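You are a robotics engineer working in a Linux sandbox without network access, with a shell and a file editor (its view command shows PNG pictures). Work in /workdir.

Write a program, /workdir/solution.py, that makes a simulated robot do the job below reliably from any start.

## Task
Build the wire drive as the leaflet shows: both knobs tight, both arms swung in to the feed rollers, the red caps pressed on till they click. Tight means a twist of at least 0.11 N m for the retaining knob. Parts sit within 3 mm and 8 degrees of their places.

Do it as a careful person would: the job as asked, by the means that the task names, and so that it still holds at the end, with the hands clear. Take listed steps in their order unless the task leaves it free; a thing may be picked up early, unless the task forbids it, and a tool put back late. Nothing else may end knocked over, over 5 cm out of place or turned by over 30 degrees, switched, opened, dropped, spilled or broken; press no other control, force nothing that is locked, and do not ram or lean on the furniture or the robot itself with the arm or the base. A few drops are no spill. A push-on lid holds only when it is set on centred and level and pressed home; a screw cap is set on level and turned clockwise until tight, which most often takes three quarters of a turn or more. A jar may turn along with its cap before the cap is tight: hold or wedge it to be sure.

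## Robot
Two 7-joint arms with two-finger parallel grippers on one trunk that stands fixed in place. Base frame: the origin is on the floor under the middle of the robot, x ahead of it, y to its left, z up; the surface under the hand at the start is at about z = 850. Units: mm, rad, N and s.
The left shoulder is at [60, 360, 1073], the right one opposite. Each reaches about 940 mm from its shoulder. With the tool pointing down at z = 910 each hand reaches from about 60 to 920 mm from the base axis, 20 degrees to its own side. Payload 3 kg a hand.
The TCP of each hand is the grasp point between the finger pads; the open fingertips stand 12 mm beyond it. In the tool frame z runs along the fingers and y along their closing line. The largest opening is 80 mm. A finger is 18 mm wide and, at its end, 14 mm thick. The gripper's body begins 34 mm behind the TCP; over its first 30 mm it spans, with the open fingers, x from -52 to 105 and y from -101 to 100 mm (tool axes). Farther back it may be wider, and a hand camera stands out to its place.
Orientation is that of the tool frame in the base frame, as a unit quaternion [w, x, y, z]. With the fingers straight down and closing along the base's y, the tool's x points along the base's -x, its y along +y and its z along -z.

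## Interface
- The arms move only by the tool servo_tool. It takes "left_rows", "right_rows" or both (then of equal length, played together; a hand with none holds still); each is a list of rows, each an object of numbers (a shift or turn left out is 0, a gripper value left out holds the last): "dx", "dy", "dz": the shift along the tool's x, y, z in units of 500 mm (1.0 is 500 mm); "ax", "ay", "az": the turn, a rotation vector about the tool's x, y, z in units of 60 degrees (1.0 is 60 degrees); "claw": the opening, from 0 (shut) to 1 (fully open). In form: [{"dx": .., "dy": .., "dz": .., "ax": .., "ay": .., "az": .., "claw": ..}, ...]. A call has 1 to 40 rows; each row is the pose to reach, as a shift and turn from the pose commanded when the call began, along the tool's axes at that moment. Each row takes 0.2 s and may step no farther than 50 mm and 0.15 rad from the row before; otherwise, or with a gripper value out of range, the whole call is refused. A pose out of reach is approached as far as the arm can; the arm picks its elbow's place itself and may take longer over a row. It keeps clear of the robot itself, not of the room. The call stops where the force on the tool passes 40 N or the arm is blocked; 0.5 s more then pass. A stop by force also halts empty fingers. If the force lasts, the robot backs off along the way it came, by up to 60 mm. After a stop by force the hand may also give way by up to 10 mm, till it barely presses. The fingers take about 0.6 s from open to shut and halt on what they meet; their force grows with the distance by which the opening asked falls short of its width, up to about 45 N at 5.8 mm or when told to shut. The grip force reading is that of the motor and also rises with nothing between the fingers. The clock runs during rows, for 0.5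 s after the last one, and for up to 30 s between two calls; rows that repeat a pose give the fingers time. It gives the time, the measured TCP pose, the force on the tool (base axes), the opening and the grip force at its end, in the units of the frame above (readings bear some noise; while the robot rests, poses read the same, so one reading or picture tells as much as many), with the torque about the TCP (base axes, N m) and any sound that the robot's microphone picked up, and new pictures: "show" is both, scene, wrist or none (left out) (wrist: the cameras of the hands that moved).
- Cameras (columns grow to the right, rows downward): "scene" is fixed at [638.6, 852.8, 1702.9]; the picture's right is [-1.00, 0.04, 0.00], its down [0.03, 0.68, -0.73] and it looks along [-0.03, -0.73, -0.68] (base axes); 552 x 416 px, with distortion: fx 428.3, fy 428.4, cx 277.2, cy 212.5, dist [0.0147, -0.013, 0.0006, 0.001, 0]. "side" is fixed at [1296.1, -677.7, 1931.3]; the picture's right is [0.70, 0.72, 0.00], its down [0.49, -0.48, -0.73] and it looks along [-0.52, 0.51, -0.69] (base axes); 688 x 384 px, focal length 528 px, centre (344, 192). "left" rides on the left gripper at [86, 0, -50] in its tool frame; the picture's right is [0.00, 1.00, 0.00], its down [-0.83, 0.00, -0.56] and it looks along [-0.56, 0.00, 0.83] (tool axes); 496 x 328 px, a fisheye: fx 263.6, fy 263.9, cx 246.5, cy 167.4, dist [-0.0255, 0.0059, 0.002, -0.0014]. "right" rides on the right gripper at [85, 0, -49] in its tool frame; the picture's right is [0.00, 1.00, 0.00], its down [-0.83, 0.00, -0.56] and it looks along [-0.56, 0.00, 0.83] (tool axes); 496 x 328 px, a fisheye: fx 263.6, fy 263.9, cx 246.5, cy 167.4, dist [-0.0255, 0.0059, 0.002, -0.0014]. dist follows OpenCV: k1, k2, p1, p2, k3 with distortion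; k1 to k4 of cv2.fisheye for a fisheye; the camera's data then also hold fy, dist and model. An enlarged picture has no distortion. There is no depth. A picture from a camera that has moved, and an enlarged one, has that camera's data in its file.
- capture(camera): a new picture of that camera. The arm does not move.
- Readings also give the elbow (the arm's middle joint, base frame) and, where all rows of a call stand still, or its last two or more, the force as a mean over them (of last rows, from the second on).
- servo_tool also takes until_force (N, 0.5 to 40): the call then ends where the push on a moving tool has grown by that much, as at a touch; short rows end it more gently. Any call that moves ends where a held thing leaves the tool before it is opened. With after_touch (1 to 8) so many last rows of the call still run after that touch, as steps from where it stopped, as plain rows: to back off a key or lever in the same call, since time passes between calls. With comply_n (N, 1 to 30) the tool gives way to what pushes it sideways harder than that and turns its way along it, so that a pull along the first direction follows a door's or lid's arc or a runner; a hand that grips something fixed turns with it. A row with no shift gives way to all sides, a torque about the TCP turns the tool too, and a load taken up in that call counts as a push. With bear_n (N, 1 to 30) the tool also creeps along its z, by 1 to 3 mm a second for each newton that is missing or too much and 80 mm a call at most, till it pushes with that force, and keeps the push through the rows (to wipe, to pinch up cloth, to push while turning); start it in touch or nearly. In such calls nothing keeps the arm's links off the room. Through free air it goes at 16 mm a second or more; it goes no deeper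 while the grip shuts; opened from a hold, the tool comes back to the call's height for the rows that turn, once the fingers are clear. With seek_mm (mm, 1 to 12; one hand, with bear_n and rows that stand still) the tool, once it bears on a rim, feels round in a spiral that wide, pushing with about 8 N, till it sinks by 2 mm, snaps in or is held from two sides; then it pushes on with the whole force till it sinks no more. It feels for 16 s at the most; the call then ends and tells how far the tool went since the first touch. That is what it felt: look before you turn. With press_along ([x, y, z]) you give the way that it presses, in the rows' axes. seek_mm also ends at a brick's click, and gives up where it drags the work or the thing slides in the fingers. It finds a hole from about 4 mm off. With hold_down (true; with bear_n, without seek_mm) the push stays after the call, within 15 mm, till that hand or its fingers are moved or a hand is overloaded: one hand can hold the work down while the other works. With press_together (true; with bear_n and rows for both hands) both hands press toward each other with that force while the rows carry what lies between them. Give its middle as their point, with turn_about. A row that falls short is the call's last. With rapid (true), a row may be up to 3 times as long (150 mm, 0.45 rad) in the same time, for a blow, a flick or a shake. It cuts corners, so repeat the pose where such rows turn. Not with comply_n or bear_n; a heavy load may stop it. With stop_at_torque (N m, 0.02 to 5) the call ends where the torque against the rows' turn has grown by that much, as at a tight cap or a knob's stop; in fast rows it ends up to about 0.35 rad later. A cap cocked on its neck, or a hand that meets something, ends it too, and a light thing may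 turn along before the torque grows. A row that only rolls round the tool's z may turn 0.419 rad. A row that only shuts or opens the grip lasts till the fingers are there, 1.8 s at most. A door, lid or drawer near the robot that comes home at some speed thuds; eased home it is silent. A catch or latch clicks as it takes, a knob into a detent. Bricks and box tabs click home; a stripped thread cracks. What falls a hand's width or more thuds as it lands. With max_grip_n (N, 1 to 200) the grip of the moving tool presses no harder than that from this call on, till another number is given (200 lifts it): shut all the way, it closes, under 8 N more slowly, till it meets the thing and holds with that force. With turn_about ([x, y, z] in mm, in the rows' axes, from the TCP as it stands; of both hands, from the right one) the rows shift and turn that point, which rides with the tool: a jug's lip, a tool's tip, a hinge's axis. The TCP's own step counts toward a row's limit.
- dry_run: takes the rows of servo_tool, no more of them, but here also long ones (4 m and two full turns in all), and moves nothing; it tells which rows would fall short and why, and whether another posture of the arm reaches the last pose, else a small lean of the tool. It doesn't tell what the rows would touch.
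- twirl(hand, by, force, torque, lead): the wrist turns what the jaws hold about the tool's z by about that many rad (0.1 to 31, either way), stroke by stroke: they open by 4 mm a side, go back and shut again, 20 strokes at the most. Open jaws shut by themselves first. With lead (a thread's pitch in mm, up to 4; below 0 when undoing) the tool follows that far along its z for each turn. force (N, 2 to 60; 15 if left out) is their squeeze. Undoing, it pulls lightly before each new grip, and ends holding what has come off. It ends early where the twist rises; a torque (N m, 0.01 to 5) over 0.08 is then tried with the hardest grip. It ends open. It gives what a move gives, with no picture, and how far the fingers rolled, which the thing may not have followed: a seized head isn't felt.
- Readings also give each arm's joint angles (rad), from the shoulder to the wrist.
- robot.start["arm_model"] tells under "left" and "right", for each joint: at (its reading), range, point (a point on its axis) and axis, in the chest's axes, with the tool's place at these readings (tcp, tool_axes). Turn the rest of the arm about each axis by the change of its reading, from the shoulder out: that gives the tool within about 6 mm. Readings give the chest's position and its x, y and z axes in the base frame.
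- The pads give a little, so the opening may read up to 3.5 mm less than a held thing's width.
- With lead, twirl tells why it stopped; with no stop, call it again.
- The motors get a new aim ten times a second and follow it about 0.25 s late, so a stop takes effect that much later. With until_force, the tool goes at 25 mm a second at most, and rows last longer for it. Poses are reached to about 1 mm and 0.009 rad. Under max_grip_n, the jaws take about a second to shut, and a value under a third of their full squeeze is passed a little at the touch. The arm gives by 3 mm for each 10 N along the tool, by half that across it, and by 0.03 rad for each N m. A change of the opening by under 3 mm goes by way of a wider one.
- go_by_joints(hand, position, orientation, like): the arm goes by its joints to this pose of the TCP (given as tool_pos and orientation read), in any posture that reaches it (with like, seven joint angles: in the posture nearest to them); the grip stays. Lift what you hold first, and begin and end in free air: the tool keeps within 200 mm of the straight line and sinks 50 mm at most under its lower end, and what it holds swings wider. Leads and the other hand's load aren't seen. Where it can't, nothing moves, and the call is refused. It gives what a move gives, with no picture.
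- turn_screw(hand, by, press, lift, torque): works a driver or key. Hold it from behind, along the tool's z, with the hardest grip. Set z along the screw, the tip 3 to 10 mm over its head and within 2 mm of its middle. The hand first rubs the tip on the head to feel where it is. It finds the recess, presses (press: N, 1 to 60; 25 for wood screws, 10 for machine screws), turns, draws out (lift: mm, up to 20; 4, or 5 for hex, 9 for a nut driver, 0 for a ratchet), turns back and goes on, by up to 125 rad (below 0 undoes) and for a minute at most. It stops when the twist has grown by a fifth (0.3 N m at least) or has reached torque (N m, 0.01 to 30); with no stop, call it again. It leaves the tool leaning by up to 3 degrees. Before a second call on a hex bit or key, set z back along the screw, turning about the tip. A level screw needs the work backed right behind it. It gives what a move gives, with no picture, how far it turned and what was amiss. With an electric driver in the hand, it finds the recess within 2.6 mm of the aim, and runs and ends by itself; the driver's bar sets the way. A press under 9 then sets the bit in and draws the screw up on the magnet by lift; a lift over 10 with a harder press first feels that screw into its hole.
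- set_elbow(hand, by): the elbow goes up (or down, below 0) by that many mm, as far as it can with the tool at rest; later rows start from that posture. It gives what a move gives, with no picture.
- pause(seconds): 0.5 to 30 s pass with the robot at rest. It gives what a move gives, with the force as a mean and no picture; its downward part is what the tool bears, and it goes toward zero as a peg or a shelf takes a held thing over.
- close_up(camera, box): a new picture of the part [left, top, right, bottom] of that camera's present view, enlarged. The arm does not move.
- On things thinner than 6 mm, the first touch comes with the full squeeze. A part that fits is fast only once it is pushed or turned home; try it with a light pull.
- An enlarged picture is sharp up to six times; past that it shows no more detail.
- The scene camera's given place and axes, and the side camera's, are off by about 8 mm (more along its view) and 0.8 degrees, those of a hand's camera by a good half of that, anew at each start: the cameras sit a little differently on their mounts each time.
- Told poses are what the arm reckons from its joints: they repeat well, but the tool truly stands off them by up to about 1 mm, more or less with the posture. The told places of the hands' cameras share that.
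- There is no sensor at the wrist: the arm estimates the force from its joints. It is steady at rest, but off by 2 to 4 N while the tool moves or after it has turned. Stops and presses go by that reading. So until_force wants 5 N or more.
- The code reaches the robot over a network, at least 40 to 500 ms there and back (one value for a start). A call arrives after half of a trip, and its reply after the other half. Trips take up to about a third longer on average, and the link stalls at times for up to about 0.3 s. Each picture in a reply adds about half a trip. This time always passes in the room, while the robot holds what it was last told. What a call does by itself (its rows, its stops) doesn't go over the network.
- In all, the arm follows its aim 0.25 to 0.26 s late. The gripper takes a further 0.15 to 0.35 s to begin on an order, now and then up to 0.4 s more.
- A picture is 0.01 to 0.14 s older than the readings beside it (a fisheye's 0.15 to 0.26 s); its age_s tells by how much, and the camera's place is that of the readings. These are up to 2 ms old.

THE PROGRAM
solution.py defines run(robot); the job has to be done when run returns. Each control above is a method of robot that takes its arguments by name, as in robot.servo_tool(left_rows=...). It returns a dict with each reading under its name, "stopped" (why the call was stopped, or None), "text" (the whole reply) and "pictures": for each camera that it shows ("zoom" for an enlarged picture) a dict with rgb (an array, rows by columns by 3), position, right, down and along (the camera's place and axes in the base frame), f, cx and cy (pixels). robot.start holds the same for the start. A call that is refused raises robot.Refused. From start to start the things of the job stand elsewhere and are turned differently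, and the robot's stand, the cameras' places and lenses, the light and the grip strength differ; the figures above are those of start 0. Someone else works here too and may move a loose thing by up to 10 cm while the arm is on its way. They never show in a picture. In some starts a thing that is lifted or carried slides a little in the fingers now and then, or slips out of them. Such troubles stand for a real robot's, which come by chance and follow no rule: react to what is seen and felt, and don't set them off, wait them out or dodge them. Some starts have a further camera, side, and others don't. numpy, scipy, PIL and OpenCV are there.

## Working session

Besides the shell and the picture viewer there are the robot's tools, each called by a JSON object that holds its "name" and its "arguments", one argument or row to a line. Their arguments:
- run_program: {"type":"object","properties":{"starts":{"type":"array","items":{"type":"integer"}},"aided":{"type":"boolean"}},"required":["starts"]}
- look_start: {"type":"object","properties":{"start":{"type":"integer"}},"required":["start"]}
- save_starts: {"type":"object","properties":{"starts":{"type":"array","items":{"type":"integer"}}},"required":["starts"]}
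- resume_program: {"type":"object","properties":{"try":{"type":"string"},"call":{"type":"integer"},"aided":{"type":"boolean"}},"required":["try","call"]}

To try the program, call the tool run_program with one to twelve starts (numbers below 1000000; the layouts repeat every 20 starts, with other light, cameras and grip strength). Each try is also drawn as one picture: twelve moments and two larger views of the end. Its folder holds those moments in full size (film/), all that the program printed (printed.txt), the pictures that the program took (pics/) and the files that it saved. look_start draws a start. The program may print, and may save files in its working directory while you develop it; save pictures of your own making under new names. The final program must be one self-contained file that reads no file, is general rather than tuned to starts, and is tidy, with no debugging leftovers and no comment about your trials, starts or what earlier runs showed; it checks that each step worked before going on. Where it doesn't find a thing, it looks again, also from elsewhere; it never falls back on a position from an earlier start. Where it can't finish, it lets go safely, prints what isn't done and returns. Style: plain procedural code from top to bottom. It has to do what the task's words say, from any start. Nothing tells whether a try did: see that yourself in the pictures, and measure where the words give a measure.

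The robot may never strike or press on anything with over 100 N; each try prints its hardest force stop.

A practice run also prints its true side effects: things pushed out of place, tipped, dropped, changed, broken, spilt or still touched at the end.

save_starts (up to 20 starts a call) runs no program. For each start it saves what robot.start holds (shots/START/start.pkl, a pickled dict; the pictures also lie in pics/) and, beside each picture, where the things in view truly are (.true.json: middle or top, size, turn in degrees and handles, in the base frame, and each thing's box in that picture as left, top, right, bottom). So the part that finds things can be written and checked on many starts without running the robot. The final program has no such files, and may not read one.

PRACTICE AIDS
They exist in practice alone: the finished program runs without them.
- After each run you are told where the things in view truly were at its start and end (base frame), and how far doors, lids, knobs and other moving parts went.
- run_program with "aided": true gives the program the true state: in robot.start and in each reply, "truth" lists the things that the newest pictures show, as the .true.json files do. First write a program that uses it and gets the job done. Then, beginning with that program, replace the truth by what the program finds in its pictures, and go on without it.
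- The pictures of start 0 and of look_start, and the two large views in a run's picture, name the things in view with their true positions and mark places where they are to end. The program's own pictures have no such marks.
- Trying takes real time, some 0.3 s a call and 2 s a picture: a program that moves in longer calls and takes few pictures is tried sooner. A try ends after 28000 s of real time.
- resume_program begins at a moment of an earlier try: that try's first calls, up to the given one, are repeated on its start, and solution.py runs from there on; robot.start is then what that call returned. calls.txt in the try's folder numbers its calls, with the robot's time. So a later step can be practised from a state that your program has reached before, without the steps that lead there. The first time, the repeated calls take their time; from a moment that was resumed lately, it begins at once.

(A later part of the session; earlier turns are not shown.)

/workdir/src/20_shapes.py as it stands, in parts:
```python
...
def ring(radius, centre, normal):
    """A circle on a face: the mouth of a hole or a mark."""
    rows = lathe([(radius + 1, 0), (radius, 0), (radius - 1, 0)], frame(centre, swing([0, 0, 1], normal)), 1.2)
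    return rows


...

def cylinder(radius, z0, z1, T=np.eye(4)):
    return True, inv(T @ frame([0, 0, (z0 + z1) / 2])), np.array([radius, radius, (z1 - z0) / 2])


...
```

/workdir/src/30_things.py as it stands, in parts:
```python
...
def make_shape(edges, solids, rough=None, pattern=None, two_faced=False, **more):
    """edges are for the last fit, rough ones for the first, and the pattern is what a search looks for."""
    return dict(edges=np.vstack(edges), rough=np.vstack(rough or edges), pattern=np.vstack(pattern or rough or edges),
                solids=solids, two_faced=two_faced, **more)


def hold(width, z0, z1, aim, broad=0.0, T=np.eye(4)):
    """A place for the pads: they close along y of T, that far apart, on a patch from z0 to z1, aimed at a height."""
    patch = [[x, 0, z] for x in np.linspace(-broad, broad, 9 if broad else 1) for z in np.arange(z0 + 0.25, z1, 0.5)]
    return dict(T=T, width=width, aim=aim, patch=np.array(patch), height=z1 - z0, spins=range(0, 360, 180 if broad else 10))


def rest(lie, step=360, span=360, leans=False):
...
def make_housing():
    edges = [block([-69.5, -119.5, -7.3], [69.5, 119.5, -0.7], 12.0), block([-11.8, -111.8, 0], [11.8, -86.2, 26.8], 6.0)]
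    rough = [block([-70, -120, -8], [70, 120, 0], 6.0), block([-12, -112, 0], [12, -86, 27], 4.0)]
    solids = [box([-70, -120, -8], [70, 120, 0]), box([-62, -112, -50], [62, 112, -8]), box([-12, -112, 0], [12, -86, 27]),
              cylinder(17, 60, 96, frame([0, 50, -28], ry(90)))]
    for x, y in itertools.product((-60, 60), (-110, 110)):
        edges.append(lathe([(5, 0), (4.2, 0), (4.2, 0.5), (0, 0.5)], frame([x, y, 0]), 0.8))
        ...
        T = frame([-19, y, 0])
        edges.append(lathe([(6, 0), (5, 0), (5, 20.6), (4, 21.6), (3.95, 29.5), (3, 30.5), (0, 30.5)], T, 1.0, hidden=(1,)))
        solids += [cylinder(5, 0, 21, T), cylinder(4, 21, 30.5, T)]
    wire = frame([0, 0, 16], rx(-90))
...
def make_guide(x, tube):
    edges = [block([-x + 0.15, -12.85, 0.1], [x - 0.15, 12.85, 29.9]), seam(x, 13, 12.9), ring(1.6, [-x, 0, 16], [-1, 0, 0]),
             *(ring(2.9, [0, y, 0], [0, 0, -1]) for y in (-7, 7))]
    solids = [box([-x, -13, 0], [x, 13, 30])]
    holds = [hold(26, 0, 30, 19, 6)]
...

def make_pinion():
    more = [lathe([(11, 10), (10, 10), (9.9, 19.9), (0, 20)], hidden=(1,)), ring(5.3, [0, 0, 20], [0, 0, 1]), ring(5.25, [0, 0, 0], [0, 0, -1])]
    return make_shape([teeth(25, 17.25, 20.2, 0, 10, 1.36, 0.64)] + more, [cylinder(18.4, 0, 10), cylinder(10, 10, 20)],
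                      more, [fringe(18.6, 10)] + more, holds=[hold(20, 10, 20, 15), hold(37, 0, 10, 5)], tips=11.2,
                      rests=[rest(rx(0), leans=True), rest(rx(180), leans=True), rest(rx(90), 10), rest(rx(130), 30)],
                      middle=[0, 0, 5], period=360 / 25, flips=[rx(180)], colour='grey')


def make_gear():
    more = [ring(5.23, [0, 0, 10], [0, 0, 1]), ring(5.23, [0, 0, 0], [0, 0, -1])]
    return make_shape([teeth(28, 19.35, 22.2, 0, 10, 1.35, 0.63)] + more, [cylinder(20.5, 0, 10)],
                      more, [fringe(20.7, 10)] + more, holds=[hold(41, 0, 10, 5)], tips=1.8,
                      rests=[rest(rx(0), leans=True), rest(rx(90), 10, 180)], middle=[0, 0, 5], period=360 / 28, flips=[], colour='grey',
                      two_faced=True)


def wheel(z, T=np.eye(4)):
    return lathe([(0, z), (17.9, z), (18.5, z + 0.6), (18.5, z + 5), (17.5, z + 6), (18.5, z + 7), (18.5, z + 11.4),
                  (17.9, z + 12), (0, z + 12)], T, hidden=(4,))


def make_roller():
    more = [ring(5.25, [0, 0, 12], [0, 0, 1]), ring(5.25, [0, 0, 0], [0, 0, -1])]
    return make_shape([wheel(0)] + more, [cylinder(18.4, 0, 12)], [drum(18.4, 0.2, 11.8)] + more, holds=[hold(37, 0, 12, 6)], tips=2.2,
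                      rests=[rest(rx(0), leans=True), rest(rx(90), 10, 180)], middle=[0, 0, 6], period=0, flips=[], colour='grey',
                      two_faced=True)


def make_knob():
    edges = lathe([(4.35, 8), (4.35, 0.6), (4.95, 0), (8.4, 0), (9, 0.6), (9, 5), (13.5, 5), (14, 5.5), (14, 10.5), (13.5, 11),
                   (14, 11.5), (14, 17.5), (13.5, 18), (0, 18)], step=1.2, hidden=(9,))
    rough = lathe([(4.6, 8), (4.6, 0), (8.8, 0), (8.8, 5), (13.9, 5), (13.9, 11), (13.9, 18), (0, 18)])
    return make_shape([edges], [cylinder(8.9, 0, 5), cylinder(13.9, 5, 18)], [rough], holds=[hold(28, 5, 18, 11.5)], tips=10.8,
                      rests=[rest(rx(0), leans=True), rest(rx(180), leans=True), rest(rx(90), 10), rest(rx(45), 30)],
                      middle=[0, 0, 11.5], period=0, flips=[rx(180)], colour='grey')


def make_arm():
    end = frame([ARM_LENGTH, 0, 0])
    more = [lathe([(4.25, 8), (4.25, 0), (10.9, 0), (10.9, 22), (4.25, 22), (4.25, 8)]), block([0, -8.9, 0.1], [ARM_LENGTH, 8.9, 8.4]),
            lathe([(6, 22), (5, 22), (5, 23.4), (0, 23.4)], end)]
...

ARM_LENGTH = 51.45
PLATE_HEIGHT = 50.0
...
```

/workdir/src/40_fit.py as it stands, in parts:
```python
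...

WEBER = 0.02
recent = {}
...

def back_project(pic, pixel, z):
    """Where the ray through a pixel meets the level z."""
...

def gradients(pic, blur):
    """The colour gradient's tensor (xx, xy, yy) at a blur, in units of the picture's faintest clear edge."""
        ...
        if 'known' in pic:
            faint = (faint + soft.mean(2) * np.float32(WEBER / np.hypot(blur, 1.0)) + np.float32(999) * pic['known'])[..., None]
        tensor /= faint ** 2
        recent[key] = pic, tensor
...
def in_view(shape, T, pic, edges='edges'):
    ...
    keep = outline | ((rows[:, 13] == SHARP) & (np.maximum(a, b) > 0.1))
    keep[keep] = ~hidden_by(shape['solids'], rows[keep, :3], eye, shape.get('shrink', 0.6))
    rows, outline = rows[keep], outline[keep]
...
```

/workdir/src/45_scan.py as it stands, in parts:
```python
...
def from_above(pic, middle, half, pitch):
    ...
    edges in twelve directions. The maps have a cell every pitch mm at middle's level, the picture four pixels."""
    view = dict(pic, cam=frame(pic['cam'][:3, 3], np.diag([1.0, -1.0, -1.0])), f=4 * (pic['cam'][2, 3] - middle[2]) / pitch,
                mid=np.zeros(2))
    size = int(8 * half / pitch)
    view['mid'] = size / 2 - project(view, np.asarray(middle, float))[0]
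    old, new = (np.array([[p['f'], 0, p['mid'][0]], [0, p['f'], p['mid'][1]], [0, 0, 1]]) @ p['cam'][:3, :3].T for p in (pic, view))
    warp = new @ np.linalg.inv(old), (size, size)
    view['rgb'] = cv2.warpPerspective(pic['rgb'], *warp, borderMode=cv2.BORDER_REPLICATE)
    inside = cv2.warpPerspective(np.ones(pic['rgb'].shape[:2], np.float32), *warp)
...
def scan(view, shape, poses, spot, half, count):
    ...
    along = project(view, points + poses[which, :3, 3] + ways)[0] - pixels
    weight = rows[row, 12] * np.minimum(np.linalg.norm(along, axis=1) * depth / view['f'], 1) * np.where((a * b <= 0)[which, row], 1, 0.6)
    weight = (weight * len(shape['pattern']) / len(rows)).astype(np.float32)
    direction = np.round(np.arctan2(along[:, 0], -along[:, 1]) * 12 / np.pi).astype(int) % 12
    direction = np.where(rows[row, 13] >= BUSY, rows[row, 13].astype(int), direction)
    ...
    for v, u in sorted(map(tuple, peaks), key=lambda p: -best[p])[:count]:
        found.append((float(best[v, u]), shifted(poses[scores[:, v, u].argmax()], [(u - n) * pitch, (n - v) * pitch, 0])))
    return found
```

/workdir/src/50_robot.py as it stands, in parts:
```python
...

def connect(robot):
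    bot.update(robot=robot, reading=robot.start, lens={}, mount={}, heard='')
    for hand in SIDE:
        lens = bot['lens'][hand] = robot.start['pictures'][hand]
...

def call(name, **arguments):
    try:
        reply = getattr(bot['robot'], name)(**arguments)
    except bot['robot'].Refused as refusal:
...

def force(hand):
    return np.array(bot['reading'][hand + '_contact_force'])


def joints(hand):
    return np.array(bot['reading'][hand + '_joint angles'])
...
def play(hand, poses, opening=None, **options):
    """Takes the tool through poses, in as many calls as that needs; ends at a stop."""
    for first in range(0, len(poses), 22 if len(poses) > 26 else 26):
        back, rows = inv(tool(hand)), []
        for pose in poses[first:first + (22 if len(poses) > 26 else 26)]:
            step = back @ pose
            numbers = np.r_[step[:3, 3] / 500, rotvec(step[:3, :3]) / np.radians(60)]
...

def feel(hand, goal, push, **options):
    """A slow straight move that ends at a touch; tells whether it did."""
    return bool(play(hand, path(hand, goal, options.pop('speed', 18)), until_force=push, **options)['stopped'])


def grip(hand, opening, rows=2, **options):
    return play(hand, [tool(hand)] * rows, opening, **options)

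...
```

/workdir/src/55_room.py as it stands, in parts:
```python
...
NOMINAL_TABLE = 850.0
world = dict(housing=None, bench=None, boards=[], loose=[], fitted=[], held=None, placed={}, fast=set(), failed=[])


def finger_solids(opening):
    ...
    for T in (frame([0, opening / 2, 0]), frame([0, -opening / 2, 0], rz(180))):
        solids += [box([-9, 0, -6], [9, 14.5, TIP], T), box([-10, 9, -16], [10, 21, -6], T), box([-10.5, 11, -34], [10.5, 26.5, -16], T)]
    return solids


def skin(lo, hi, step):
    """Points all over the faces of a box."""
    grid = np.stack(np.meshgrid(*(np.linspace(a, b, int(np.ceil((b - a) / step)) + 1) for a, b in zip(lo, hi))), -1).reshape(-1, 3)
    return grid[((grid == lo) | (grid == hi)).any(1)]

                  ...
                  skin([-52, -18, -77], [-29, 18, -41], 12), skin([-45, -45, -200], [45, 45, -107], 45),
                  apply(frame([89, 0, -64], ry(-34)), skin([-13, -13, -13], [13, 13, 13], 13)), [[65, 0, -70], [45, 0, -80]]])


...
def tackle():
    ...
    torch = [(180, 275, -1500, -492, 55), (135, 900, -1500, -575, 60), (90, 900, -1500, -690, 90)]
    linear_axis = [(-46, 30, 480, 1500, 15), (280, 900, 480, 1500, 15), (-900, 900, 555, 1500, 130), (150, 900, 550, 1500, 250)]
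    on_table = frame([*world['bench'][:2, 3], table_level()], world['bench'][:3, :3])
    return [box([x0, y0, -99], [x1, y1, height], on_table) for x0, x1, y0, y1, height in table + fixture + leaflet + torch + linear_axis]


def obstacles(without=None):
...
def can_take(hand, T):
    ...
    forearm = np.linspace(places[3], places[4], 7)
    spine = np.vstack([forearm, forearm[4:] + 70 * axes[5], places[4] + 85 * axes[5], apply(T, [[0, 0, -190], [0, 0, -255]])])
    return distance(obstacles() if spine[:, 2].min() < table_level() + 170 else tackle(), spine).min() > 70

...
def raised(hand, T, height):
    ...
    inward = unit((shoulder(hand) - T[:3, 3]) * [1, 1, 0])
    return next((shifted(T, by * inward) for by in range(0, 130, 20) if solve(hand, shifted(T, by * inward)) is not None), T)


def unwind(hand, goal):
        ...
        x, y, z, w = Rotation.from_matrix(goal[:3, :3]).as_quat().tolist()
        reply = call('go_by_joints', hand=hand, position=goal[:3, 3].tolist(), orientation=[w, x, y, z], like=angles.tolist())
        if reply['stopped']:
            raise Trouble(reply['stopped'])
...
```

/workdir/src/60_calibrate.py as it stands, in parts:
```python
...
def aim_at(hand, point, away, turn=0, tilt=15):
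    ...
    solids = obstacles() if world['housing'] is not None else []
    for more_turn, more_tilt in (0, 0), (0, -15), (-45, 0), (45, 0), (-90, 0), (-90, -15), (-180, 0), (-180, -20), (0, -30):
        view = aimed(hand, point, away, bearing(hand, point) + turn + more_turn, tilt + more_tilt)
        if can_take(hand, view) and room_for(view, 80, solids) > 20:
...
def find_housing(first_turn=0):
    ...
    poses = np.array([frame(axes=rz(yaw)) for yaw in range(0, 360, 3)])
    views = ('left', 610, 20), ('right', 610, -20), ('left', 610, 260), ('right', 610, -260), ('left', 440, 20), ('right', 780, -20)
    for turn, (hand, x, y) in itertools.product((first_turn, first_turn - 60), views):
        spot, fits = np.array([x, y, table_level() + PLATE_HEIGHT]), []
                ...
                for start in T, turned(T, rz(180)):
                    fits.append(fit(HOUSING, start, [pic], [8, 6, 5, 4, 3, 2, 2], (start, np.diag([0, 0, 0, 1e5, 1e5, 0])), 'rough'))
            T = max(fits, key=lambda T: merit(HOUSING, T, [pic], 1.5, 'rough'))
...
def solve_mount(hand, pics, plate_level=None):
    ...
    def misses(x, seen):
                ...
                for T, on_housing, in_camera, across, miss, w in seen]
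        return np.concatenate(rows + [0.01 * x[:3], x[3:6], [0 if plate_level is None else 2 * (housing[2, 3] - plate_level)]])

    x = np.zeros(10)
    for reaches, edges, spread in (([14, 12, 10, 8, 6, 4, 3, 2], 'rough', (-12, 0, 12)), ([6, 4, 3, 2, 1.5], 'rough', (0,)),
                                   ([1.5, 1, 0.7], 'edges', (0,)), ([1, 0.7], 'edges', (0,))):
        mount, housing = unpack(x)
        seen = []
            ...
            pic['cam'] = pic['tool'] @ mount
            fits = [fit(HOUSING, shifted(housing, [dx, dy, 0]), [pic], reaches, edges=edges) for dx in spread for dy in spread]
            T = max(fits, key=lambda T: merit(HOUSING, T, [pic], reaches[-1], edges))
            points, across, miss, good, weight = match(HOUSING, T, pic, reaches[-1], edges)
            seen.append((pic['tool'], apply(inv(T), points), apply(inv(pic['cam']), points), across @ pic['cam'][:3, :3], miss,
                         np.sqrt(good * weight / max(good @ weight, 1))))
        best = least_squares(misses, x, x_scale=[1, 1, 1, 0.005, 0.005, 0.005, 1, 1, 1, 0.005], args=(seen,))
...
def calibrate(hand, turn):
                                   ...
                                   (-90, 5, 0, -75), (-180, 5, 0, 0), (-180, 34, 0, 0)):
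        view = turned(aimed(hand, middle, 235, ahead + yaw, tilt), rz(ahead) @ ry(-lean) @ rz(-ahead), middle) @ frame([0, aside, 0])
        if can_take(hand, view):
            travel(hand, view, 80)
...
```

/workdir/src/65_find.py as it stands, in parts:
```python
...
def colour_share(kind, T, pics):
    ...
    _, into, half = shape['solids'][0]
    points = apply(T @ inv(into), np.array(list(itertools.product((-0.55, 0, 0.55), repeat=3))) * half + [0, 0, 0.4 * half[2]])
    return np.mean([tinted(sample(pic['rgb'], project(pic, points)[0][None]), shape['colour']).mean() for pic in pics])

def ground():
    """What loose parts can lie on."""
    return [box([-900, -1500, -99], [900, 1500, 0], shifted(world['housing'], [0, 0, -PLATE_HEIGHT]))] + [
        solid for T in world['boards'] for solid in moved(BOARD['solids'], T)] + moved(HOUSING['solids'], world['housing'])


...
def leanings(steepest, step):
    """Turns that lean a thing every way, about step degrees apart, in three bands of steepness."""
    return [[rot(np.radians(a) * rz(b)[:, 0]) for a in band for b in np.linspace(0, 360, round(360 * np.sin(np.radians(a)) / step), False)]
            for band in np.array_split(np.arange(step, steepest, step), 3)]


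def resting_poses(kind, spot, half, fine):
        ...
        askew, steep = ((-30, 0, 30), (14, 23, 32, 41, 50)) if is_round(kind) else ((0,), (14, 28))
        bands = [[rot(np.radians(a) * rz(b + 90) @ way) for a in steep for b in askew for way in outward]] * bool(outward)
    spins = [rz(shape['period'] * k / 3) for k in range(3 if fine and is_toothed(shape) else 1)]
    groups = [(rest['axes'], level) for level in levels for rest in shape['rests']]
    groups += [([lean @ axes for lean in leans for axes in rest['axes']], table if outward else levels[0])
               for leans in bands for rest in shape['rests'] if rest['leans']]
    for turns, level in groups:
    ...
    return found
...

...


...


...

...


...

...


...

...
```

```bash
cd /workdir && cat > /tmp/tidy1.py <<'E'
exec(open('dev/sub.py').read())
f='src/30_things.py'
sub(f,"""    patch = [[x, 0, z] for x in np.linspace(-broad, broad, 9 if broad else 1) for z in np.arange(z0 + 0.25, z1, 0.5)]
    return dict(T=T, width=width, aim=aim, patch=np.array(patch), height=z1 - z0, spins=range(0, 360, 180 if broad else 10))
""","""    patch = [[x, 0, z] for x in np.linspace(-broad, broad, 9 if broad else 1) for z in np.arange(z0 + 0.25, z1, 0.5)]
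    spins = range(0, 360, 180 if broad else 10)
    return dict(T=T, width=width, aim=aim, patch=np.array(patch), height=z1 - z0, spins=spins)
""")
sub(f,'''    """edges are for the last fit, rough ones for the first, and the pattern is what a search looks for."""''',
'''    """edges are for the last fit, rough ones for the first, and the pattern is what a search looks for.

    A part also has holds for the pads, rests that it can lie in, the least height of the fingertips over its foot
    as it goes on (tips), the turn after which it looks the same (period), and flips that it may be mistaken for."""''')
sub(f,"""    edges = [block([-69.5, -119.5, -7.3], [69.5, 119.5, -0.7], 12.0), block([-11.8, -111.8, 0], [11.8, -86.2, 26.8], 6.0)]
""","""    edges = [block([-69.5, -119.5, -7.3], [69.5, 119.5, -0.7], 12.0),
             block([-11.8, -111.8, 0], [11.8, -86.2, 26.8], 6.0)]
""")
sub(f,"""    solids = [box([-70, -120, -8], [70, 120, 0]), box([-62, -112, -50], [62, 112, -8]), box([-12, -112, 0], [12, -86, 27]),
              cylinder(17, 60, 96, frame([0, 50, -28], ry(90)))]
""","""    solids = [box([-70, -120, -8], [70, 120, 0]), box([-62, -112, -50], [62, 112, -8]),
              box([-12, -112, 0], [12, -86, 27]), cylinder(17, 60, 96, frame([0, 50, -28], ry(90)))]
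""")
sub(f,"""        edges.append(lathe([(6, 0), (5, 0), (5, 20.6), (4, 21.6), (3.95, 29.5), (3, 30.5), (0, 30.5)], T, 1.0, hidden=(1,)))
""","""        axle = [(6, 0), (5, 0), (5, 20.6), (4, 21.6), (3.95, 29.5), (3, 30.5), (0, 30.5)]
        edges.append(lathe(axle, T, 1.0, hidden=(1,)))
""")
sub(f,"""    edges = [block([-x + 0.15, -12.85, 0.1], [x - 0.15, 12.85, 29.9]), seam(x, 13, 12.9), ring(1.6, [-x, 0, 16], [-1, 0, 0]),
             *(ring(2.9, [0, y, 0], [0, 0, -1]) for y in (-7, 7))]
""","""    edges = [block([-x + 0.15, -12.85, 0.1], [x - 0.15, 12.85, 29.9]), seam(x, 13, 12.9),
             ring(1.6, [-x, 0, 16], [-1, 0, 0]), *(ring(2.9, [0, y, 0], [0, 0, -1]) for y in (-7, 7))]
""")
s=open(f).read()
a=s.index("def make_pinion():"); b=s.index("ARM_LENGTH = 51.45")
s=s[:a]+'''def make_pinion():
    hub = [lathe([(11, 10), (10, 10), (9.9, 19.9), (0, 20)], hidden=(1,)),
           ring(5.3, [0, 0, 20], [0, 0, 1]), ring(5.25, [0, 0, 0], [0, 0, -1])]
    solids = [cylinder(18.4, 0, 10), cylinder(10, 10, 20)]
    rests = [rest(rx(0), leans=True), rest(rx(180), leans=True), rest(rx(90), 10), rest(rx(130), 30)]
    return make_shape([teeth(25, 17.25, 20.2, 0, 10, 1.36, 0.64)] + hub, solids, hub, [fringe(18.6, 10)] + hub,
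                      holds=[hold(20, 10, 20, 15), hold(37, 0, 10, 5)], rests=rests, tips=11.2, middle=[0, 0, 5],
                      period=360 / 25, flips=[rx(180)], colour='grey')


def make_gear():
    bore = [ring(5.23, [0, 0, 10], [0, 0, 1]), ring(5.23, [0, 0, 0], [0, 0, -1])]
    solids = [cylinder(20.5, 0, 10)]
    rests = [rest(rx(0), leans=True), rest(rx(90), 10, 180)]
    return make_shape([teeth(28, 19.35, 22.2, 0, 10, 1.35, 0.63)] + bore, solids, bore, [fringe(20.7, 10)] + bore,
                      holds=[hold(41, 0, 10, 5)], rests=rests, tips=1.8, middle=[0, 0, 5],
                      period=360 / 28, flips=[], colour='grey', two_faced=True)


def wheel(z, T=np.eye(4)):
    return lathe([(0, z), (17.9, z), (18.5, z + 0.6), (18.5, z + 5), (17.5, z + 6), (18.5, z + 7), (18.5, z + 11.4),
                  (17.9, z + 12), (0, z + 12)], T, hidden=(4,))


def make_roller():
    bore = [ring(5.25, [0, 0, 12], [0, 0, 1]), ring(5.25, [0, 0, 0], [0, 0, -1])]
    rests = [rest(rx(0), leans=True), rest(rx(90), 10, 180)]
    return make_shape([wheel(0)] + bore, [cylinder(18.4, 0, 12)], [drum(18.4, 0.2, 11.8)] + bore,
                      holds=[hold(37, 0, 12, 6)], rests=rests, tips=2.2, middle=[0, 0, 6],
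                      period=0, flips=[], colour='grey', two_faced=True)


def make_knob():
    edges = lathe([(4.35, 8), (4.35, 0.6), (4.95, 0), (8.4, 0), (9, 0.6), (9, 5), (13.5, 5), (14, 5.5), (14, 10.5),
                   (13.5, 11), (14, 11.5), (14, 17.5), (13.5, 18), (0, 18)], step=1.2, hidden=(9,))
    rough = lathe([(4.6, 8), (4.6, 0), (8.8, 0), (8.8, 5), (13.9, 5), (13.9, 11), (13.9, 18), (0, 18)])
    rests = [rest(rx(0), leans=True), rest(rx(180), leans=True), rest(rx(90), 10), rest(rx(45), 30)]
    return make_shape([edges], [cylinder(8.9, 0, 5), cylinder(13.9, 5, 18)], [rough],
                      holds=[hold(28, 5, 18, 11.5)], rests=rests, tips=10.8, middle=[0, 0, 11.5],
                      period=0, flips=[rx(180)], colour='grey')


def make_arm():
    end = frame([ARM_LENGTH, 0, 0])
    lever = [lathe([(4.25, 8), (4.25, 0), (10.9, 0), (10.9, 22), (4.25, 22), (4.25, 8)]),
             block([0, -8.9, 0.1], [ARM_LENGTH, 8.9, 8.4]), lathe([(6, 22), (5, 22), (5, 23.4), (0, 23.4)], end)]
    solids = [cylinder(11, 0, 22), box([0, -9, 0], [ARM_LENGTH, 9, 8.5]), cylinder(18.4, 10, 22, end),
              cylinder(9, 0, 10, end), cylinder(5, 22, 23.5, end)]
    rests = [rest(rx(0), 6, leans=True)] + [rest(rx(roll), 8) for roll in (90, 180, -90)]
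    return make_shape([wheel(10, end)] + lever, solids, [drum(18.4, 10, 22, end)] + lever,
                      holds=[hold(22, 0, 22, 12), hold(37, 10, 22, 16, T=end)], rests=rests, tips=10,
                      middle=[32, 0, 12], period=360, flips=[], colour='green')


def make_cap():
    edges = lathe([(4.2, 8), (4.2, 0), (9.9, 0), (10, 8.3), (10, 14), (8, 16), (0, 16)], step=1.2)
    rests = [rest(rx(0), leans=True), rest(rx(180), leans=True), rest(rx(90), 10)]
    return make_shape([edges], [cylinder(9.9, 0, 14.4), cylinder(8.4, 14, 16)],
                      holds=[hold(20, 0, 14, 8)], rests=rests, tips=3, middle=[0, 0, 8],
                      period=0, flips=[rx(180)], colour='red')


'''+s[b:]
a=s.index("ENDS = ")
s=s[:a]+'''def make_sites():
    """The sites in the leaflet's order."""
    ends = ('first', 1), ('second', -1)
    sites = [make_site('inlet guide', 'inlet guide', [0, 88, 0], 12, -90),
             make_site('middle guide', 'middle guide', [0, 0, 0], 12, -90),
             make_site('pinion', 'pinion', [-35.9, 0, 0], 18)]
    for kind, z in ('gear', 0), ('roller', 10), ('knob', 22):
        sites += [make_site(f'{name} {kind}', kind, [-19, 36 * end, z], 30.5) for name, end in ends]
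    sites += [make_site(f'{name} arm', 'arm', [42, 82 * end, 0], 31, heading([-23, -46 * end])) for name, end in ends]
    sites += [make_site(f'{name} cap', 'cap', [42, 82 * end, 23], 31) for name, end in ends]
    return sites


SITES = make_sites()
'''
open(f,'w').write(s)

f='src/20_shapes.py'
sub(f,"""    rows = lathe([(radius + 1, 0), (radius, 0), (radius - 1, 0)], frame(centre, swing([0, 0, 1], normal)), 1.2)
    return rows
""","""    return lathe([(radius + 1, 0), (radius, 0), (radius - 1, 0)], frame(centre, swing([0, 0, 1], normal)), 1.2)
""")
sub(f,"""def cylinder(radius, z0, z1, T=np.eye(4)):
""",'''def cylinder(radius, z0, z1, T=np.eye(4)):
    """A solid is: whether it is round, the pose that takes points into its frame, and its half sizes."""
''')

f='src/40_fit.py'
s=open(f).read(); a=s.index("def back_project"); b=s.index("def gradients"); open(f,'w').write(s[:a]+s[b:])
sub(f,"""            faint = (faint + soft.mean(2) * np.float32(WEBER / np.hypot(blur, 1.0)) + np.float32(999) * pic['known'])[..., None]
""","""            faint = faint + soft.mean(2) * np.float32(LEAST_CONTRAST / np.hypot(blur, 1.0))
            faint = (faint + np.float32(999) * pic['known'])[..., None]
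""")
sub(f,"WEBER = 0.02","LEAST_CONTRAST = 0.02")
sub(f,"shape.get('shrink', 0.6)","0.6")

f='src/45_scan.py'
sub(f,"""    view = dict(pic, cam=frame(pic['cam'][:3, 3], np.diag([1.0, -1.0, -1.0])), f=4 * (pic['cam'][2, 3] - middle[2]) / pitch,
                mid=np.zeros(2))
""","""    eye = pic['cam'][:3, 3]
    view = dict(pic, cam=frame(eye, np.diag([1.0, -1.0, -1.0])), f=4 * (eye[2] - middle[2]) / pitch, mid=np.zeros(2))
""")
sub(f,"""    old, new = (np.array([[p['f'], 0, p['mid'][0]], [0, p['f'], p['mid'][1]], [0, 0, 1]]) @ p['cam'][:3, :3].T for p in (pic, view))
""","""    old, new = (np.array([[p['f'], 0, p['mid'][0]], [0, p['f'], p['mid'][1]], [0, 0, 1]]) @ p['cam'][:3, :3].T
                for p in (pic, view))
""")
sub(f,"""    weight = rows[row, 12] * np.minimum(np.linalg.norm(along, axis=1) * depth / view['f'], 1) * np.where((a * b <= 0)[which, row], 1, 0.6)
""","""    weight = rows[row, 12] * np.minimum(np.linalg.norm(along, axis=1) * depth / view['f'], 1)
    weight *= np.where((a * b <= 0)[which, row], 1, 0.6)
""")
sub(f,"""        found.append((float(best[v, u]), shifted(poses[scores[:, v, u].argmax()], [(u - n) * pitch, (n - v) * pitch, 0])))
""","""        pose = shifted(poses[scores[:, v, u].argmax()], [(u - n) * pitch, (n - v) * pitch, 0])
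        found.append((float(best[v, u]), pose))
""")

f='src/50_robot.py'
sub(f,"""def force(hand):
    return np.array(bot['reading'][hand + '_contact_force'])


""","")
sub(f,"""    for first in range(0, len(poses), 22 if len(poses) > 26 else 26):
        back, rows = inv(tool(hand)), []
        for pose in poses[first:first + (22 if len(poses) > 26 else 26)]:
""","""    per_call = 22 if len(poses) > 26 else 26
    for first in range(0, len(poses), per_call):
        back, rows = inv(tool(hand)), []
        for pose in poses[first:first + per_call]:
""")
sub(f,"""def call(name, **arguments):
""",'''def call(name, **arguments):
    """Works one of the robot's controls, and keeps its readings and what it heard."""
''')
sub(f,"""def feel(hand, goal, push, **options):""","""def feel(hand, goal, push, speed=18):""")
sub(f,"""path(hand, goal, options.pop('speed', 18)), until_force=push, **options)""","""path(hand, goal, speed), until_force=push)""")
sub(f,"""def grip(hand, opening, rows=2, **options):
    return play(hand, [tool(hand)] * rows, opening, **options)""","""def grip(hand, opening, rows=2):
    play(hand, [tool(hand)] * rows, opening)""")

f='src/55_room.py'
sub(f,"""world = dict(housing=None, bench=None, boards=[], loose=[], fitted=[], held=None, placed={}, fast=set(), failed=[])
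""",'''world = {}


def start_afresh():
    world.update(housing=None,  # its pose now
                 bench=None,  # its pose as first found, by which the working area is laid out
                 boards=[], loose=[], fitted=[], held=None,
                 placed={},  # for each site that a part was brought to, that part's pose on the housing
                 fast=set(),  # the pins whose knob is tight or whose cap has clicked
                 failed=[])  # poses of a hand that did not work out
''')
sub(f,"""        solids += [box([-9, 0, -6], [9, 14.5, TIP], T), box([-10, 9, -16], [10, 21, -6], T), box([-10.5, 11, -34], [10.5, 26.5, -16], T)]
""","""        solids += [box([-9, 0, -6], [9, 14.5, TIP], T), box([-10, 9, -16], [10, 21, -6], T),
                   box([-10.5, 11, -34], [10.5, 26.5, -16], T)]
""")
sub(f,"""    grid = np.stack(np.meshgrid(*(np.linspace(a, b, int(np.ceil((b - a) / step)) + 1) for a, b in zip(lo, hi))), -1).reshape(-1, 3)
""","""    ticks = [np.linspace(a, b, int(np.ceil((b - a) / step)) + 1) for a, b in zip(lo, hi)]
    grid = np.stack(np.meshgrid(*ticks), -1).reshape(-1, 3)
""")
sub(f,"""13], 13)), [[65, 0, -70], [45, 0, -80]]])""","""13], 13)),
                  [[65, 0, -70], [45, 0, -80]]])""")
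sub(f,"""    linear_axis = [(-46, 30, 480, 1500, 15), (280, 900, 480, 1500, 15), (-900, 900, 555, 1500, 130), (150, 900, 550, 1500, 250)]
""","""    linear_axis = [(-46, 30, 480, 1500, 15), (280, 900, 480, 1500, 15), (-900, 900, 555, 1500, 130),
                   (150, 900, 550, 1500, 250)]
""")
sub(f,"""    return [box([x0, y0, -99], [x1, y1, height], on_table) for x0, x1, y0, y1, height in table + fixture + leaflet + torch + linear_axis]
""","""    return [box([x0, y0, -99], [x1, y1, height], on_table)
            for x0, x1, y0, y1, height in table + fixture + leaflet + torch + linear_axis]
""")
sub(f,"""    spine = np.vstack([forearm, forearm[4:] + 70 * axes[5], places[4] + 85 * axes[5], apply(T, [[0, 0, -190], [0, 0, -255]])])
""","""    wrist = np.vstack([forearm[4:] + 70 * axes[5], places[4] + 85 * axes[5], apply(T, [[0, 0, -190], [0, 0, -255]])])
    spine = np.vstack([forearm, wrist])
""")
sub(f,"""    return next((shifted(T, by * inward) for by in range(0, 130, 20) if solve(hand, shifted(T, by * inward)) is not None), T)
""","""    nearer = (shifted(T, by * inward) for by in range(0, 130, 20))
    return next((pose for pose in nearer if solve(hand, pose) is not None), T)
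""")
sub(f,"""position=goal[:3, 3].tolist(), orientation=[w, x, y, z], like=angles.tolist())""","""position=goal[:3, 3].tolist(), orientation=[w, x, y, z],
                     like=angles.tolist())""")

f='src/60_calibrate.py'
sub(f,"""    for more_turn, more_tilt in (0, 0), (0, -15), (-45, 0), (45, 0), (-90, 0), (-90, -15), (-180, 0), (-180, -20), (0, -30):
""","""    for more_turn, more_tilt in ((0, 0), (0, -15), (-45, 0), (45, 0), (-90, 0), (-90, -15), (-180, 0), (-180, -20),
                                 (0, -30)):
""")
sub(f,"""    views = ('left', 610, 20), ('right', 610, -20), ('left', 610, 260), ('right', 610, -260), ('left', 440, 20), ('right', 780, -20)
""","""    views = [('left', 610, 20), ('right', 610, -20), ('left', 610, 260), ('right', 610, -260), ('left', 440, 20),
             ('right', 780, -20)]
    level = np.diag([0, 0, 0, 1e5, 1e5, 0])
""")
sub(f,"""(start, np.diag([0, 0, 0, 1e5, 1e5, 0])), 'rough'))""","""(start, level), 'rough'))""")
sub(f,"""        return np.concatenate(rows + [0.01 * x[:3], x[3:6], [0 if plate_level is None else 2 * (housing[2, 3] - plate_level)]])
""","""        off_level = 0 if plate_level is None else 2 * (housing[2, 3] - plate_level)
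        return np.concatenate(rows + [0.01 * x[:3], x[3:6], [off_level]])
""")
sub(f,"""    for reaches, edges, spread in (([14, 12, 10, 8, 6, 4, 3, 2], 'rough', (-12, 0, 12)), ([6, 4, 3, 2, 1.5], 'rough', (0,)),
                                   ([1.5, 1, 0.7], 'edges', (0,)), ([1, 0.7], 'edges', (0,))):
""","""    rounds = [([14, 12, 10, 8, 6, 4, 3, 2], 'rough', (-12, 0, 12)), ([6, 4, 3, 2, 1.5], 'rough', (0,)),
              ([1.5, 1, 0.7], 'edges', (0,)), ([1, 0.7], 'edges', (0,))]
    for reaches, edges, spread in rounds:
""")
sub(f,"""reaches, edges=edges) for dx in spread for dy in spread]""","""reaches, edges=edges)
                    for dx in spread for dy in spread]""")
sub(f,"""apply(inv(pic['cam']), points), across @ pic['cam'][:3, :3], miss,
                         np.sqrt(""","""apply(inv(pic['cam']), points),
                         across @ pic['cam'][:3, :3], miss, np.sqrt(""")
sub(f,"""        view = turned(aimed(hand, middle, 235, ahead + yaw, tilt), rz(ahead) @ ry(-lean) @ rz(-ahead), middle) @ frame([0, aside, 0])
""","""        view = aimed(hand, middle, 235, ahead + yaw, tilt)
        view = turned(view, rz(ahead) @ ry(-lean) @ rz(-ahead), middle) @ frame([0, aside, 0])
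""")

f='src/65_find.py'
sub(f,"""    points = apply(T @ inv(into), np.array(list(itertools.product((-0.55, 0, 0.55), repeat=3))) * half + [0, 0, 0.4 * half[2]])
""","""    grid = np.array(list(itertools.product((-0.55, 0, 0.55), repeat=3)))
    points = apply(T @ inv(into), grid * half + [0, 0, 0.4 * half[2]])
""")
sub(f,"""    return [box([-900, -1500, -99], [900, 1500, 0], shifted(world['housing'], [0, 0, -PLATE_HEIGHT]))] + [
        solid for T in world['boards'] for solid in moved(BOARD['solids'], T)] + moved(HOUSING['solids'], world['housing'])
""","""    table = box([-900, -1500, -99], [900, 1500, 0], shifted(world['housing'], [0, 0, -PLATE_HEIGHT]))
    boards = [solid for T in world['boards'] for solid in moved(BOARD['solids'], T)]
    return [table] + boards + moved(HOUSING['solids'], world['housing'])
""")
sub(f,"""    return [[rot(np.radians(a) * rz(b)[:, 0]) for a in band for b in np.linspace(0, 360, round(360 * np.sin(np.radians(a)) / step), False)]
            for band in np.array_split(np.arange(step, steepest, step), 3)]
""","""    return [[rot(a * rz(b)[:, 0]) for a in band for b in np.linspace(0, 360, round(360 * np.sin(a) / step), False)]
            for band in np.array_split(np.radians(np.arange(step, steepest, step)), 3)]
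""")
sub(f,"""        bands = [[rot(np.radians(a) * rz(b + 90) @ way) for a in steep for b in askew for way in outward]] * bool(outward)
""","""        leans = [rot(np.radians(a) * rz(b + 90) @ way) for a in steep for b in askew for way in outward]
        bands = [leans] if leans else []
""")
sub(f,"""    groups = [(rest['axes'], level) for level in levels for rest in shape['rests']]
    groups += [([lean @ axes for lean in leans for axes in rest['axes']], table if outward else levels[0])
               for leans in bands for rest in shape['rests'] if rest['leans']]
""","""    groups = [(lie['axes'], level) for level in levels for lie in shape['rests']]
    groups += [([lean @ axes for lean in band for axes in lie['axes']], table if outward else levels[0])
               for band in bands for lie in shape['rests'] if lie['leans']]
""")
sub(f,"""        for poses in resting_poses(kind, spot, half, fine):
            found += [(score, T) for score, T in scan(view, dict(shape, pattern=pattern), poses, spot, half, 1 + (not fine) + 2 * (kind == 'arm'))
""","""        count = (1 if fine else 2) + (2 if kind == 'arm' else 0)
        for poses in resting_poses(kind, spot, half, fine):
            found += [(score, T) for score, T in scan(view, dict(shape, pattern=pattern), poses, spot, half, count)
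""")
sub(f,"""def clash(a, b):
    return norm(middle_of(a) - middle_of(b)) < 100 and min(
        distance(solids_of(p), apply(q['T'], np.vstack([SHAPES[q['kind']]['edges'][::5, :3] * 0.9, SHAPES[q['kind']]['middle']]))).min()
        for p, q in ((a, b), (b, a))) < -2
""",'''def sunk_in(part, other):
    shape = SHAPES[part['kind']]
    points = apply(part['T'], np.vstack([shape['edges'][::5, :3] * 0.9, shape['middle']]))
    return distance(solids_of(other), points).min() < -2


def clash(a, b):
    """Whether two parts take up the same room."""
    return norm(middle_of(a) - middle_of(b)) < 100 and (sunk_in(a, b) or sunk_in(b, a))
''')
sub(f,'''"""The picture, with the edges of the boards and of the housing's plate set aside, and all that the housing hides."""''','''"""The picture, with the rims of the boards and of the plate set aside, and all that the housing hides."""''')
sub(f,"""    rims = [(T, BOARD_SIZE[:2] / 2, z) for T in world['boards'] for z in (15.5, 0)] + [(world['housing'], PLATE_SIZE / 2, -0.5)]
    for T, (x, y), z in rims:
""","""    rims = [(T, BOARD_SIZE[:2] / 2, z) for T in world['boards'] for z in (15.5, 0)]
    for T, (x, y), z in rims + [(world['housing'], PLATE_SIZE / 2, -0.5)]:
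""")
sub(f,"""    return dict(pic, known=known, screens=pic['screens'] + moved(HOUSING['solids'], shifted(world['housing'], [0, 0, -1.5])))
""","""    housing = moved(HOUSING['solids'], shifted(world['housing'], [0, 0, -1.5]))
    return dict(pic, known=known, screens=pic['screens'] + housing)
""")
sub(f,"""    solids = near(ground(), spot, half + 90) + [solid for part in world['loose'] + world['fitted'] for solid in solids_of(part)
                                                if half + 8 < norm(middle_of(part)[:2] - spot[:2]) < 150]
""","""    solids = near(ground(), spot, half + 90)
    for other in world['loose'] + world['fitted']:
        if half + 8 < norm(middle_of(other)[:2] - spot[:2]) < 150:
            solids += solids_of(other)
""")
sub(f,"""            fits.append(as_part(refine(shape, start, [pic], np.diag([0, 0, 3, 300, 300, 0]), 1.5 if is_round(kind) else 3.5, 0.5)))
""","""            reach = 1.5 if is_round(kind) else 3.5
            fits.append(as_part(refine(shape, start, [pic], np.diag([0, 0, 3, 300, 300, 0]), reach, 0.5)))
""")
sub(f,"""    return max((part for part in fits if part['share'] > 0.3 and part['merit'] > DOUBTFUL), key=lambda part: part['merit'], default=None)
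""","""    fits = [part for part in fits if part['share'] > 0.3 and part['merit'] > DOUBTFUL]
    return max(fits, key=lambda part: part['merit'], default=None)
""")
sub(f,"""    return sum(part['kind'] == kind and part['merit'] > SURE for part in world['loose'] + world['fitted']) < COUNT[kind]
""","""    return sum(part['kind'] == kind for part in sure_parts()) < COUNT[kind]
""")
sub(f,"""def missing(kind):""","""def sure_parts():
    return [part for part in world['loose'] + world['fitted'] if part['merit'] > SURE]


def missing(kind):""")
sub(f,"""            hints[kind] += [(score, apply(T, SHAPES[kind]['middle'])) for score, T in guesses(view, kind, middle + [60 * x, 60 * y, 0], 33)]
""","""            for score, T in guesses(view, kind, middle + [60 * x, 60 * y, 0], 33):
                hints[kind].append((score, apply(T, SHAPES[kind]['middle'])))
""")
sub(f,"""        taken = [solid for part in world['loose'] + world['fitted'] if part['merit'] > SURE for solid in solids_of(part)]
""","""        taken = [solid for part in sure_parts() for solid in solids_of(part)]
""")
sub(f,"""    flats = [[0, 0, 1], [0, 0, -1]] + ([unit(up * [1, 1, 0])] if is_round(part['kind']) else [*np.eye(3)[:2], *-np.eye(3)[:2]])
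    flat = max(flats, key=lambda flat: up @ flat)
    lies_flat = angle(up, flat) < 6
    if lies_flat:
""","""    sides = [unit(up * [1, 1, 0])] if is_round(part['kind']) else [*np.eye(3)[:2], *-np.eye(3)[:2]]
    flat = max([[0, 0, 1], [0, 0, -1]] + sides, key=lambda face: up @ face)
    if angle(up, flat) < 6:
""")
sub(f,"""    drop = min((table_level() + height - lowest(shape['solids'], T) for height in (0, BOARD_SIZE[2], PLATE_HEIGHT)), key=abs)
""","""    foot = lowest(shape['solids'], T)
    drop = min((table_level() + height - foot for height in (0, BOARD_SIZE[2], PLATE_HEIGHT)), key=abs)
""")
sub(f,"""    if found is None or found['share'] < 0.34 or found['merit'] < 30 or any(clash(found, other) for other in world['fitted']):
        return None
""","""    if found is None or found['share'] < 0.34 or found['merit'] < 30:
        return None
    if any(clash(found, other) for other in world['fitted']):
        return None
""")
sub(f,"""    for other in [other for other in world['loose'] if clash(found, other)]:
        forget(other)
    world['loose'].append(found)
""","""    world['loose'] = [other for other in world['loose'] if not clash(found, other)] + [found]
""")
sub(f,"""            part = min(known, key=lambda part: (-min(part['merit'], SURE), not part.get('handled'), norm(middle_of(part) - place)))
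""","""            part = max(known, key=lambda p: (min(p['merit'], SURE), 'handled' in p, -norm(middle_of(p) - place)))
""")

f='src/70_plan.py'
sub(f,'''"""For each lean of the tool, how far from upright a part is once let go, and how far the hand is above its foot."""''','''"""For each lean of the tool, how far from upright a part is once let go, and the hand's height over its foot."""''') if False else None
sub(f,"""    cost = np.where((askew < 23) & ~tube_down & (LOWEST_FINGER - foot > ROOM), 100 * np.round(tilt / 90) + askew, np.inf)
    return cost, LOWEST_BODY - foot
""","""    possible = (askew < 23) & ~tube_down & (LOWEST_FINGER - foot > ROOM)
    return np.where(possible, 100 * np.round(tilt / 90) + askew, np.inf), LOWEST_BODY - foot
""")
sub(f,"""                        yield relay_cost(part, base @ G) + 1.5 * max(12 - held, 0) + 0.3 * abs(aside) + 0.05 * abs(tilt), base @ G, hold['width']
""","""                        cost = 1.5 * max(12 - held, 0) + 0.3 * abs(aside) + 0.05 * abs(tilt)
                        yield relay_cost(part, base @ G) + cost, base @ G, hold['width']
""")
sub(f,"""    return not any(hand == who and norm(T[:3, 3] - poses[0][:3, 3]) < 15 and norm(rotvec(T[:3, :3] @ poses[0][:3, :3].T)) < 0.4
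                   for who, T in world['failed']) and all(can_take(hand, T) for T in poses)
""","""    misses = [inv(poses[0]) @ T for who, T in world['failed'] if who == hand]
    if any(norm(miss[:3, 3]) < 15 and norm(rotvec(miss[:3, :3])) < 0.4 for miss in misses):
        return False
    return all(can_take(hand, T) for T in poses)
""")
sub(f,'''"""The widest opening with which the fingers get round a part, and the room that they have; None if there is none."""''','''"""The widest opening with which the fingers get round a part, and the room that they have; else None."""''')
sub(f,"""            if room_for(goal, opening, solids) > ROOM and min(room_for(frame([0, 0, -back]), opening, own) for back in (0, 8, 16)) > 1.7:
""","""            if room_for(goal, opening, solids) > ROOM and all(
                    room_for(frame([0, 0, -back]), opening, own) > 1.7 for back in (0, 8, 16)):
""")
sub(f,"""    spins = [SWUNG_OUT * np.sign(site['seat'][1, 3])] if kind == 'arm' else range(0, 360, 10 if is_round(kind) else SHAPES[kind]['period'])
""","""    spins = range(0, 360, 10 if is_round(kind) else SHAPES[kind]['period'])
    if kind == 'arm':
        spins = [SWUNG_OUT * np.sign(site['seat'][1, 3])]
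""")
sub(f,"""        for _, G, width, opening in sorted(options, key=lambda option: option[0] + 0.01 * strain(hand, part['T'] @ option[1])):
""","""        for _, G, width, opening in sorted(options, key=lambda o: o[0] + 0.01 * strain(hand, part['T'] @ o[1])):
""")
sub(f,"""                options.append((cost + 0.4 * (width + 14 - way[0]) + 1.5 * max(4 - way[1], 0) + 4 * hands.index(hand), hand, G, width, way[0]))
""","""                cramped = 0.4 * (width + 14 - way[0]) + 1.5 * max(4 - way[1], 0)
                options.append((cost + cramped + 4 * hands.index(hand), hand, G, width, way[0]))
""")
sub(f,"""    return plan_direct(part, site) or plan_regrip(part, site, leaned_grips(part)) or plan_regrip(part, site, rough_grips(part))
""","""    return (plan_direct(part, site) or plan_regrip(part, site, leaned_grips(part))
            or plan_regrip(part, site, rough_grips(part)))
""")
sub(f,"""    others = moved(HOUSING['solids'], world['housing']) + [solid for part in world['loose'] for solid in solids_of(part)]
""","""    others = moved(HOUSING['solids'], world['housing'])
    others += [solid for part in world['loose'] for solid in solids_of(part)]
""")
sub(f,"""                goal = shifted(goal, spot - np.r_[apply(goal @ P, shape['middle'])[:2], lowest(shape['solids'], goal @ P)])
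""","""                foot = np.r_[apply(goal @ P, shape['middle'])[:2], lowest(shape['solids'], goal @ P)]
                goal = shifted(goal, spot - foot)
""")

f='src/75_handle.py'
sub(f,'''"""Brings the held part's pose in the fingers up to date with the hand's camera; tells whether it was made out."""''','''"""Brings the held part's pose in the fingers up to date from a picture; tells whether it was made out."""''')
sub(f,"""    loose, stiff = (axes @ np.diag([0.1, 1, 0.1, roll, pitch, 20]) @ axes.T for roll, pitch in ((3000, 100), (1e6, 1e6)))
    fits = []
    for shifts, pitches, yaws in (((-3, -1.5, 0, 1.5, 3), (0, -6, 6), (0,)), (range(-10, 11, 2), range(-24, 25, 8), (0,)),
                                  ((-3, 0, 3), range(-32, 33, 8), range(-32, 33, 8))):
""","""    loose = axes @ np.diag([0.1, 1, 0.1, 3000, 100, 20]) @ axes.T
    stiff = axes @ np.diag([0.1, 1, 0.1, 1e6, 1e6, 20]) @ axes.T
    searches = [((-3, -1.5, 0, 1.5, 3), (0, -6, 6), (0,)), (range(-10, 11, 2), range(-24, 25, 8), (0,)),
                ((-3, 0, 3), range(-32, 33, 8), range(-32, 33, 8))]
    fits = []
    for shifts, pitches, yaws in searches:
""")
sub(f,"""        fits.append(best_of(shape, [here @ shifted(P, [x, 0, z]) for P in turns for x in shifts for z in shifts], pic, loose, 5))
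""","""        starts = [here @ shifted(P, [x, 0, z]) for P in turns for x in shifts for z in shifts]
        fits.append(best_of(shape, starts, pic, loose, 5))
""")
sub(f,"and not other.get('handled'):","and 'handled' not in other:")

f='src/80_install.py'
sub(f,"""        T = max((fit(HOUSING, T, [wide], [2.5, 2, 1.5, 1, 0.7, 0.7], (T, weight)) for T in starts), key=lambda T: merit(HOUSING, T, [wide], 0.8))
""","""        fits = [fit(HOUSING, start, [wide], [2.5, 2, 1.5, 1, 0.7, 0.7], (start, weight)) for start in starts]
        T = max(fits, key=lambda T: merit(HOUSING, T, [wide], 0.8))
""")
sub(f,"""    close['screens'] += in_hand + [solid for part in world['fitted'] if norm(part['T'][:2, 3] - top[:2]) > 12 for solid in solids_of(part)]
""","""    beside = [part for part in world['fitted'] if norm(part['T'][:2, 3] - top[:2]) > 12]
    close['screens'] += in_hand + [solid for part in beside for solid in solids_of(part)]
""")
sub(f,"""        straight = angle(held['P'][:3, 2], [0, 0, -1]) < (3 if kind == 'knob' else 10) and (kind != 'knob' or abs(held['P'][0, 3]) < 2.5)
""","""        askew, aside = angle(held['P'][:3, 2], [0, 0, -1]), abs(held['P'][0, 3])
        straight = askew < 3 and aside < 2.5 if kind == 'knob' else askew < 10
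""")
sub(f,"""    for heights, turns in ((0, 1.5) if kind != 'knob' else range(10), (0,)), (np.arange(0, rise + 1, 1.5), range(-30, 31, 6) if kind == 'arm' else (0,)):
""","""    searches = [(range(10) if kind == 'knob' else (0, 1.5), (0,)),
                (np.arange(0, rise + 1, 1.5), range(-30, 31, 6) if kind == 'arm' else (0,))]
    for heights, turns in searches:
""")
sub(f,"""    askew = 0 if is_round(site['kind']) else wrap(heading(part['T'][:3, 0]) - heading(seat_of(site)[:3, 0]), SHAPES[site['kind']]['period'])
    return height_of(part['T'], site) < 2 and abs(askew) < 4 and (site['kind'] not in ('knob', 'cap') or site['pin'] in world['fast'])
""","""    kind, turn = site['kind'], heading(part['T'][:3, 0]) - heading(seat_of(site)[:3, 0])
    in_line = is_round(kind) or abs(wrap(turn, SHAPES[kind]['period'])) < 4
    secured = kind not in ('knob', 'cap') or site['pin'] in world['fast']
    return height_of(part['T'], site) < 2 and in_line and secured
""")
sub('src/90_run.py',"    connect(robot)\n","    connect(robot)\n    start_afresh()\n")
E
python3 /tmp/tidy1.py && awk 'length>120 {print FILENAME":"FNR": "$0}' src/*.py; python3 dev/build.py
```

```text
2043 lines
```

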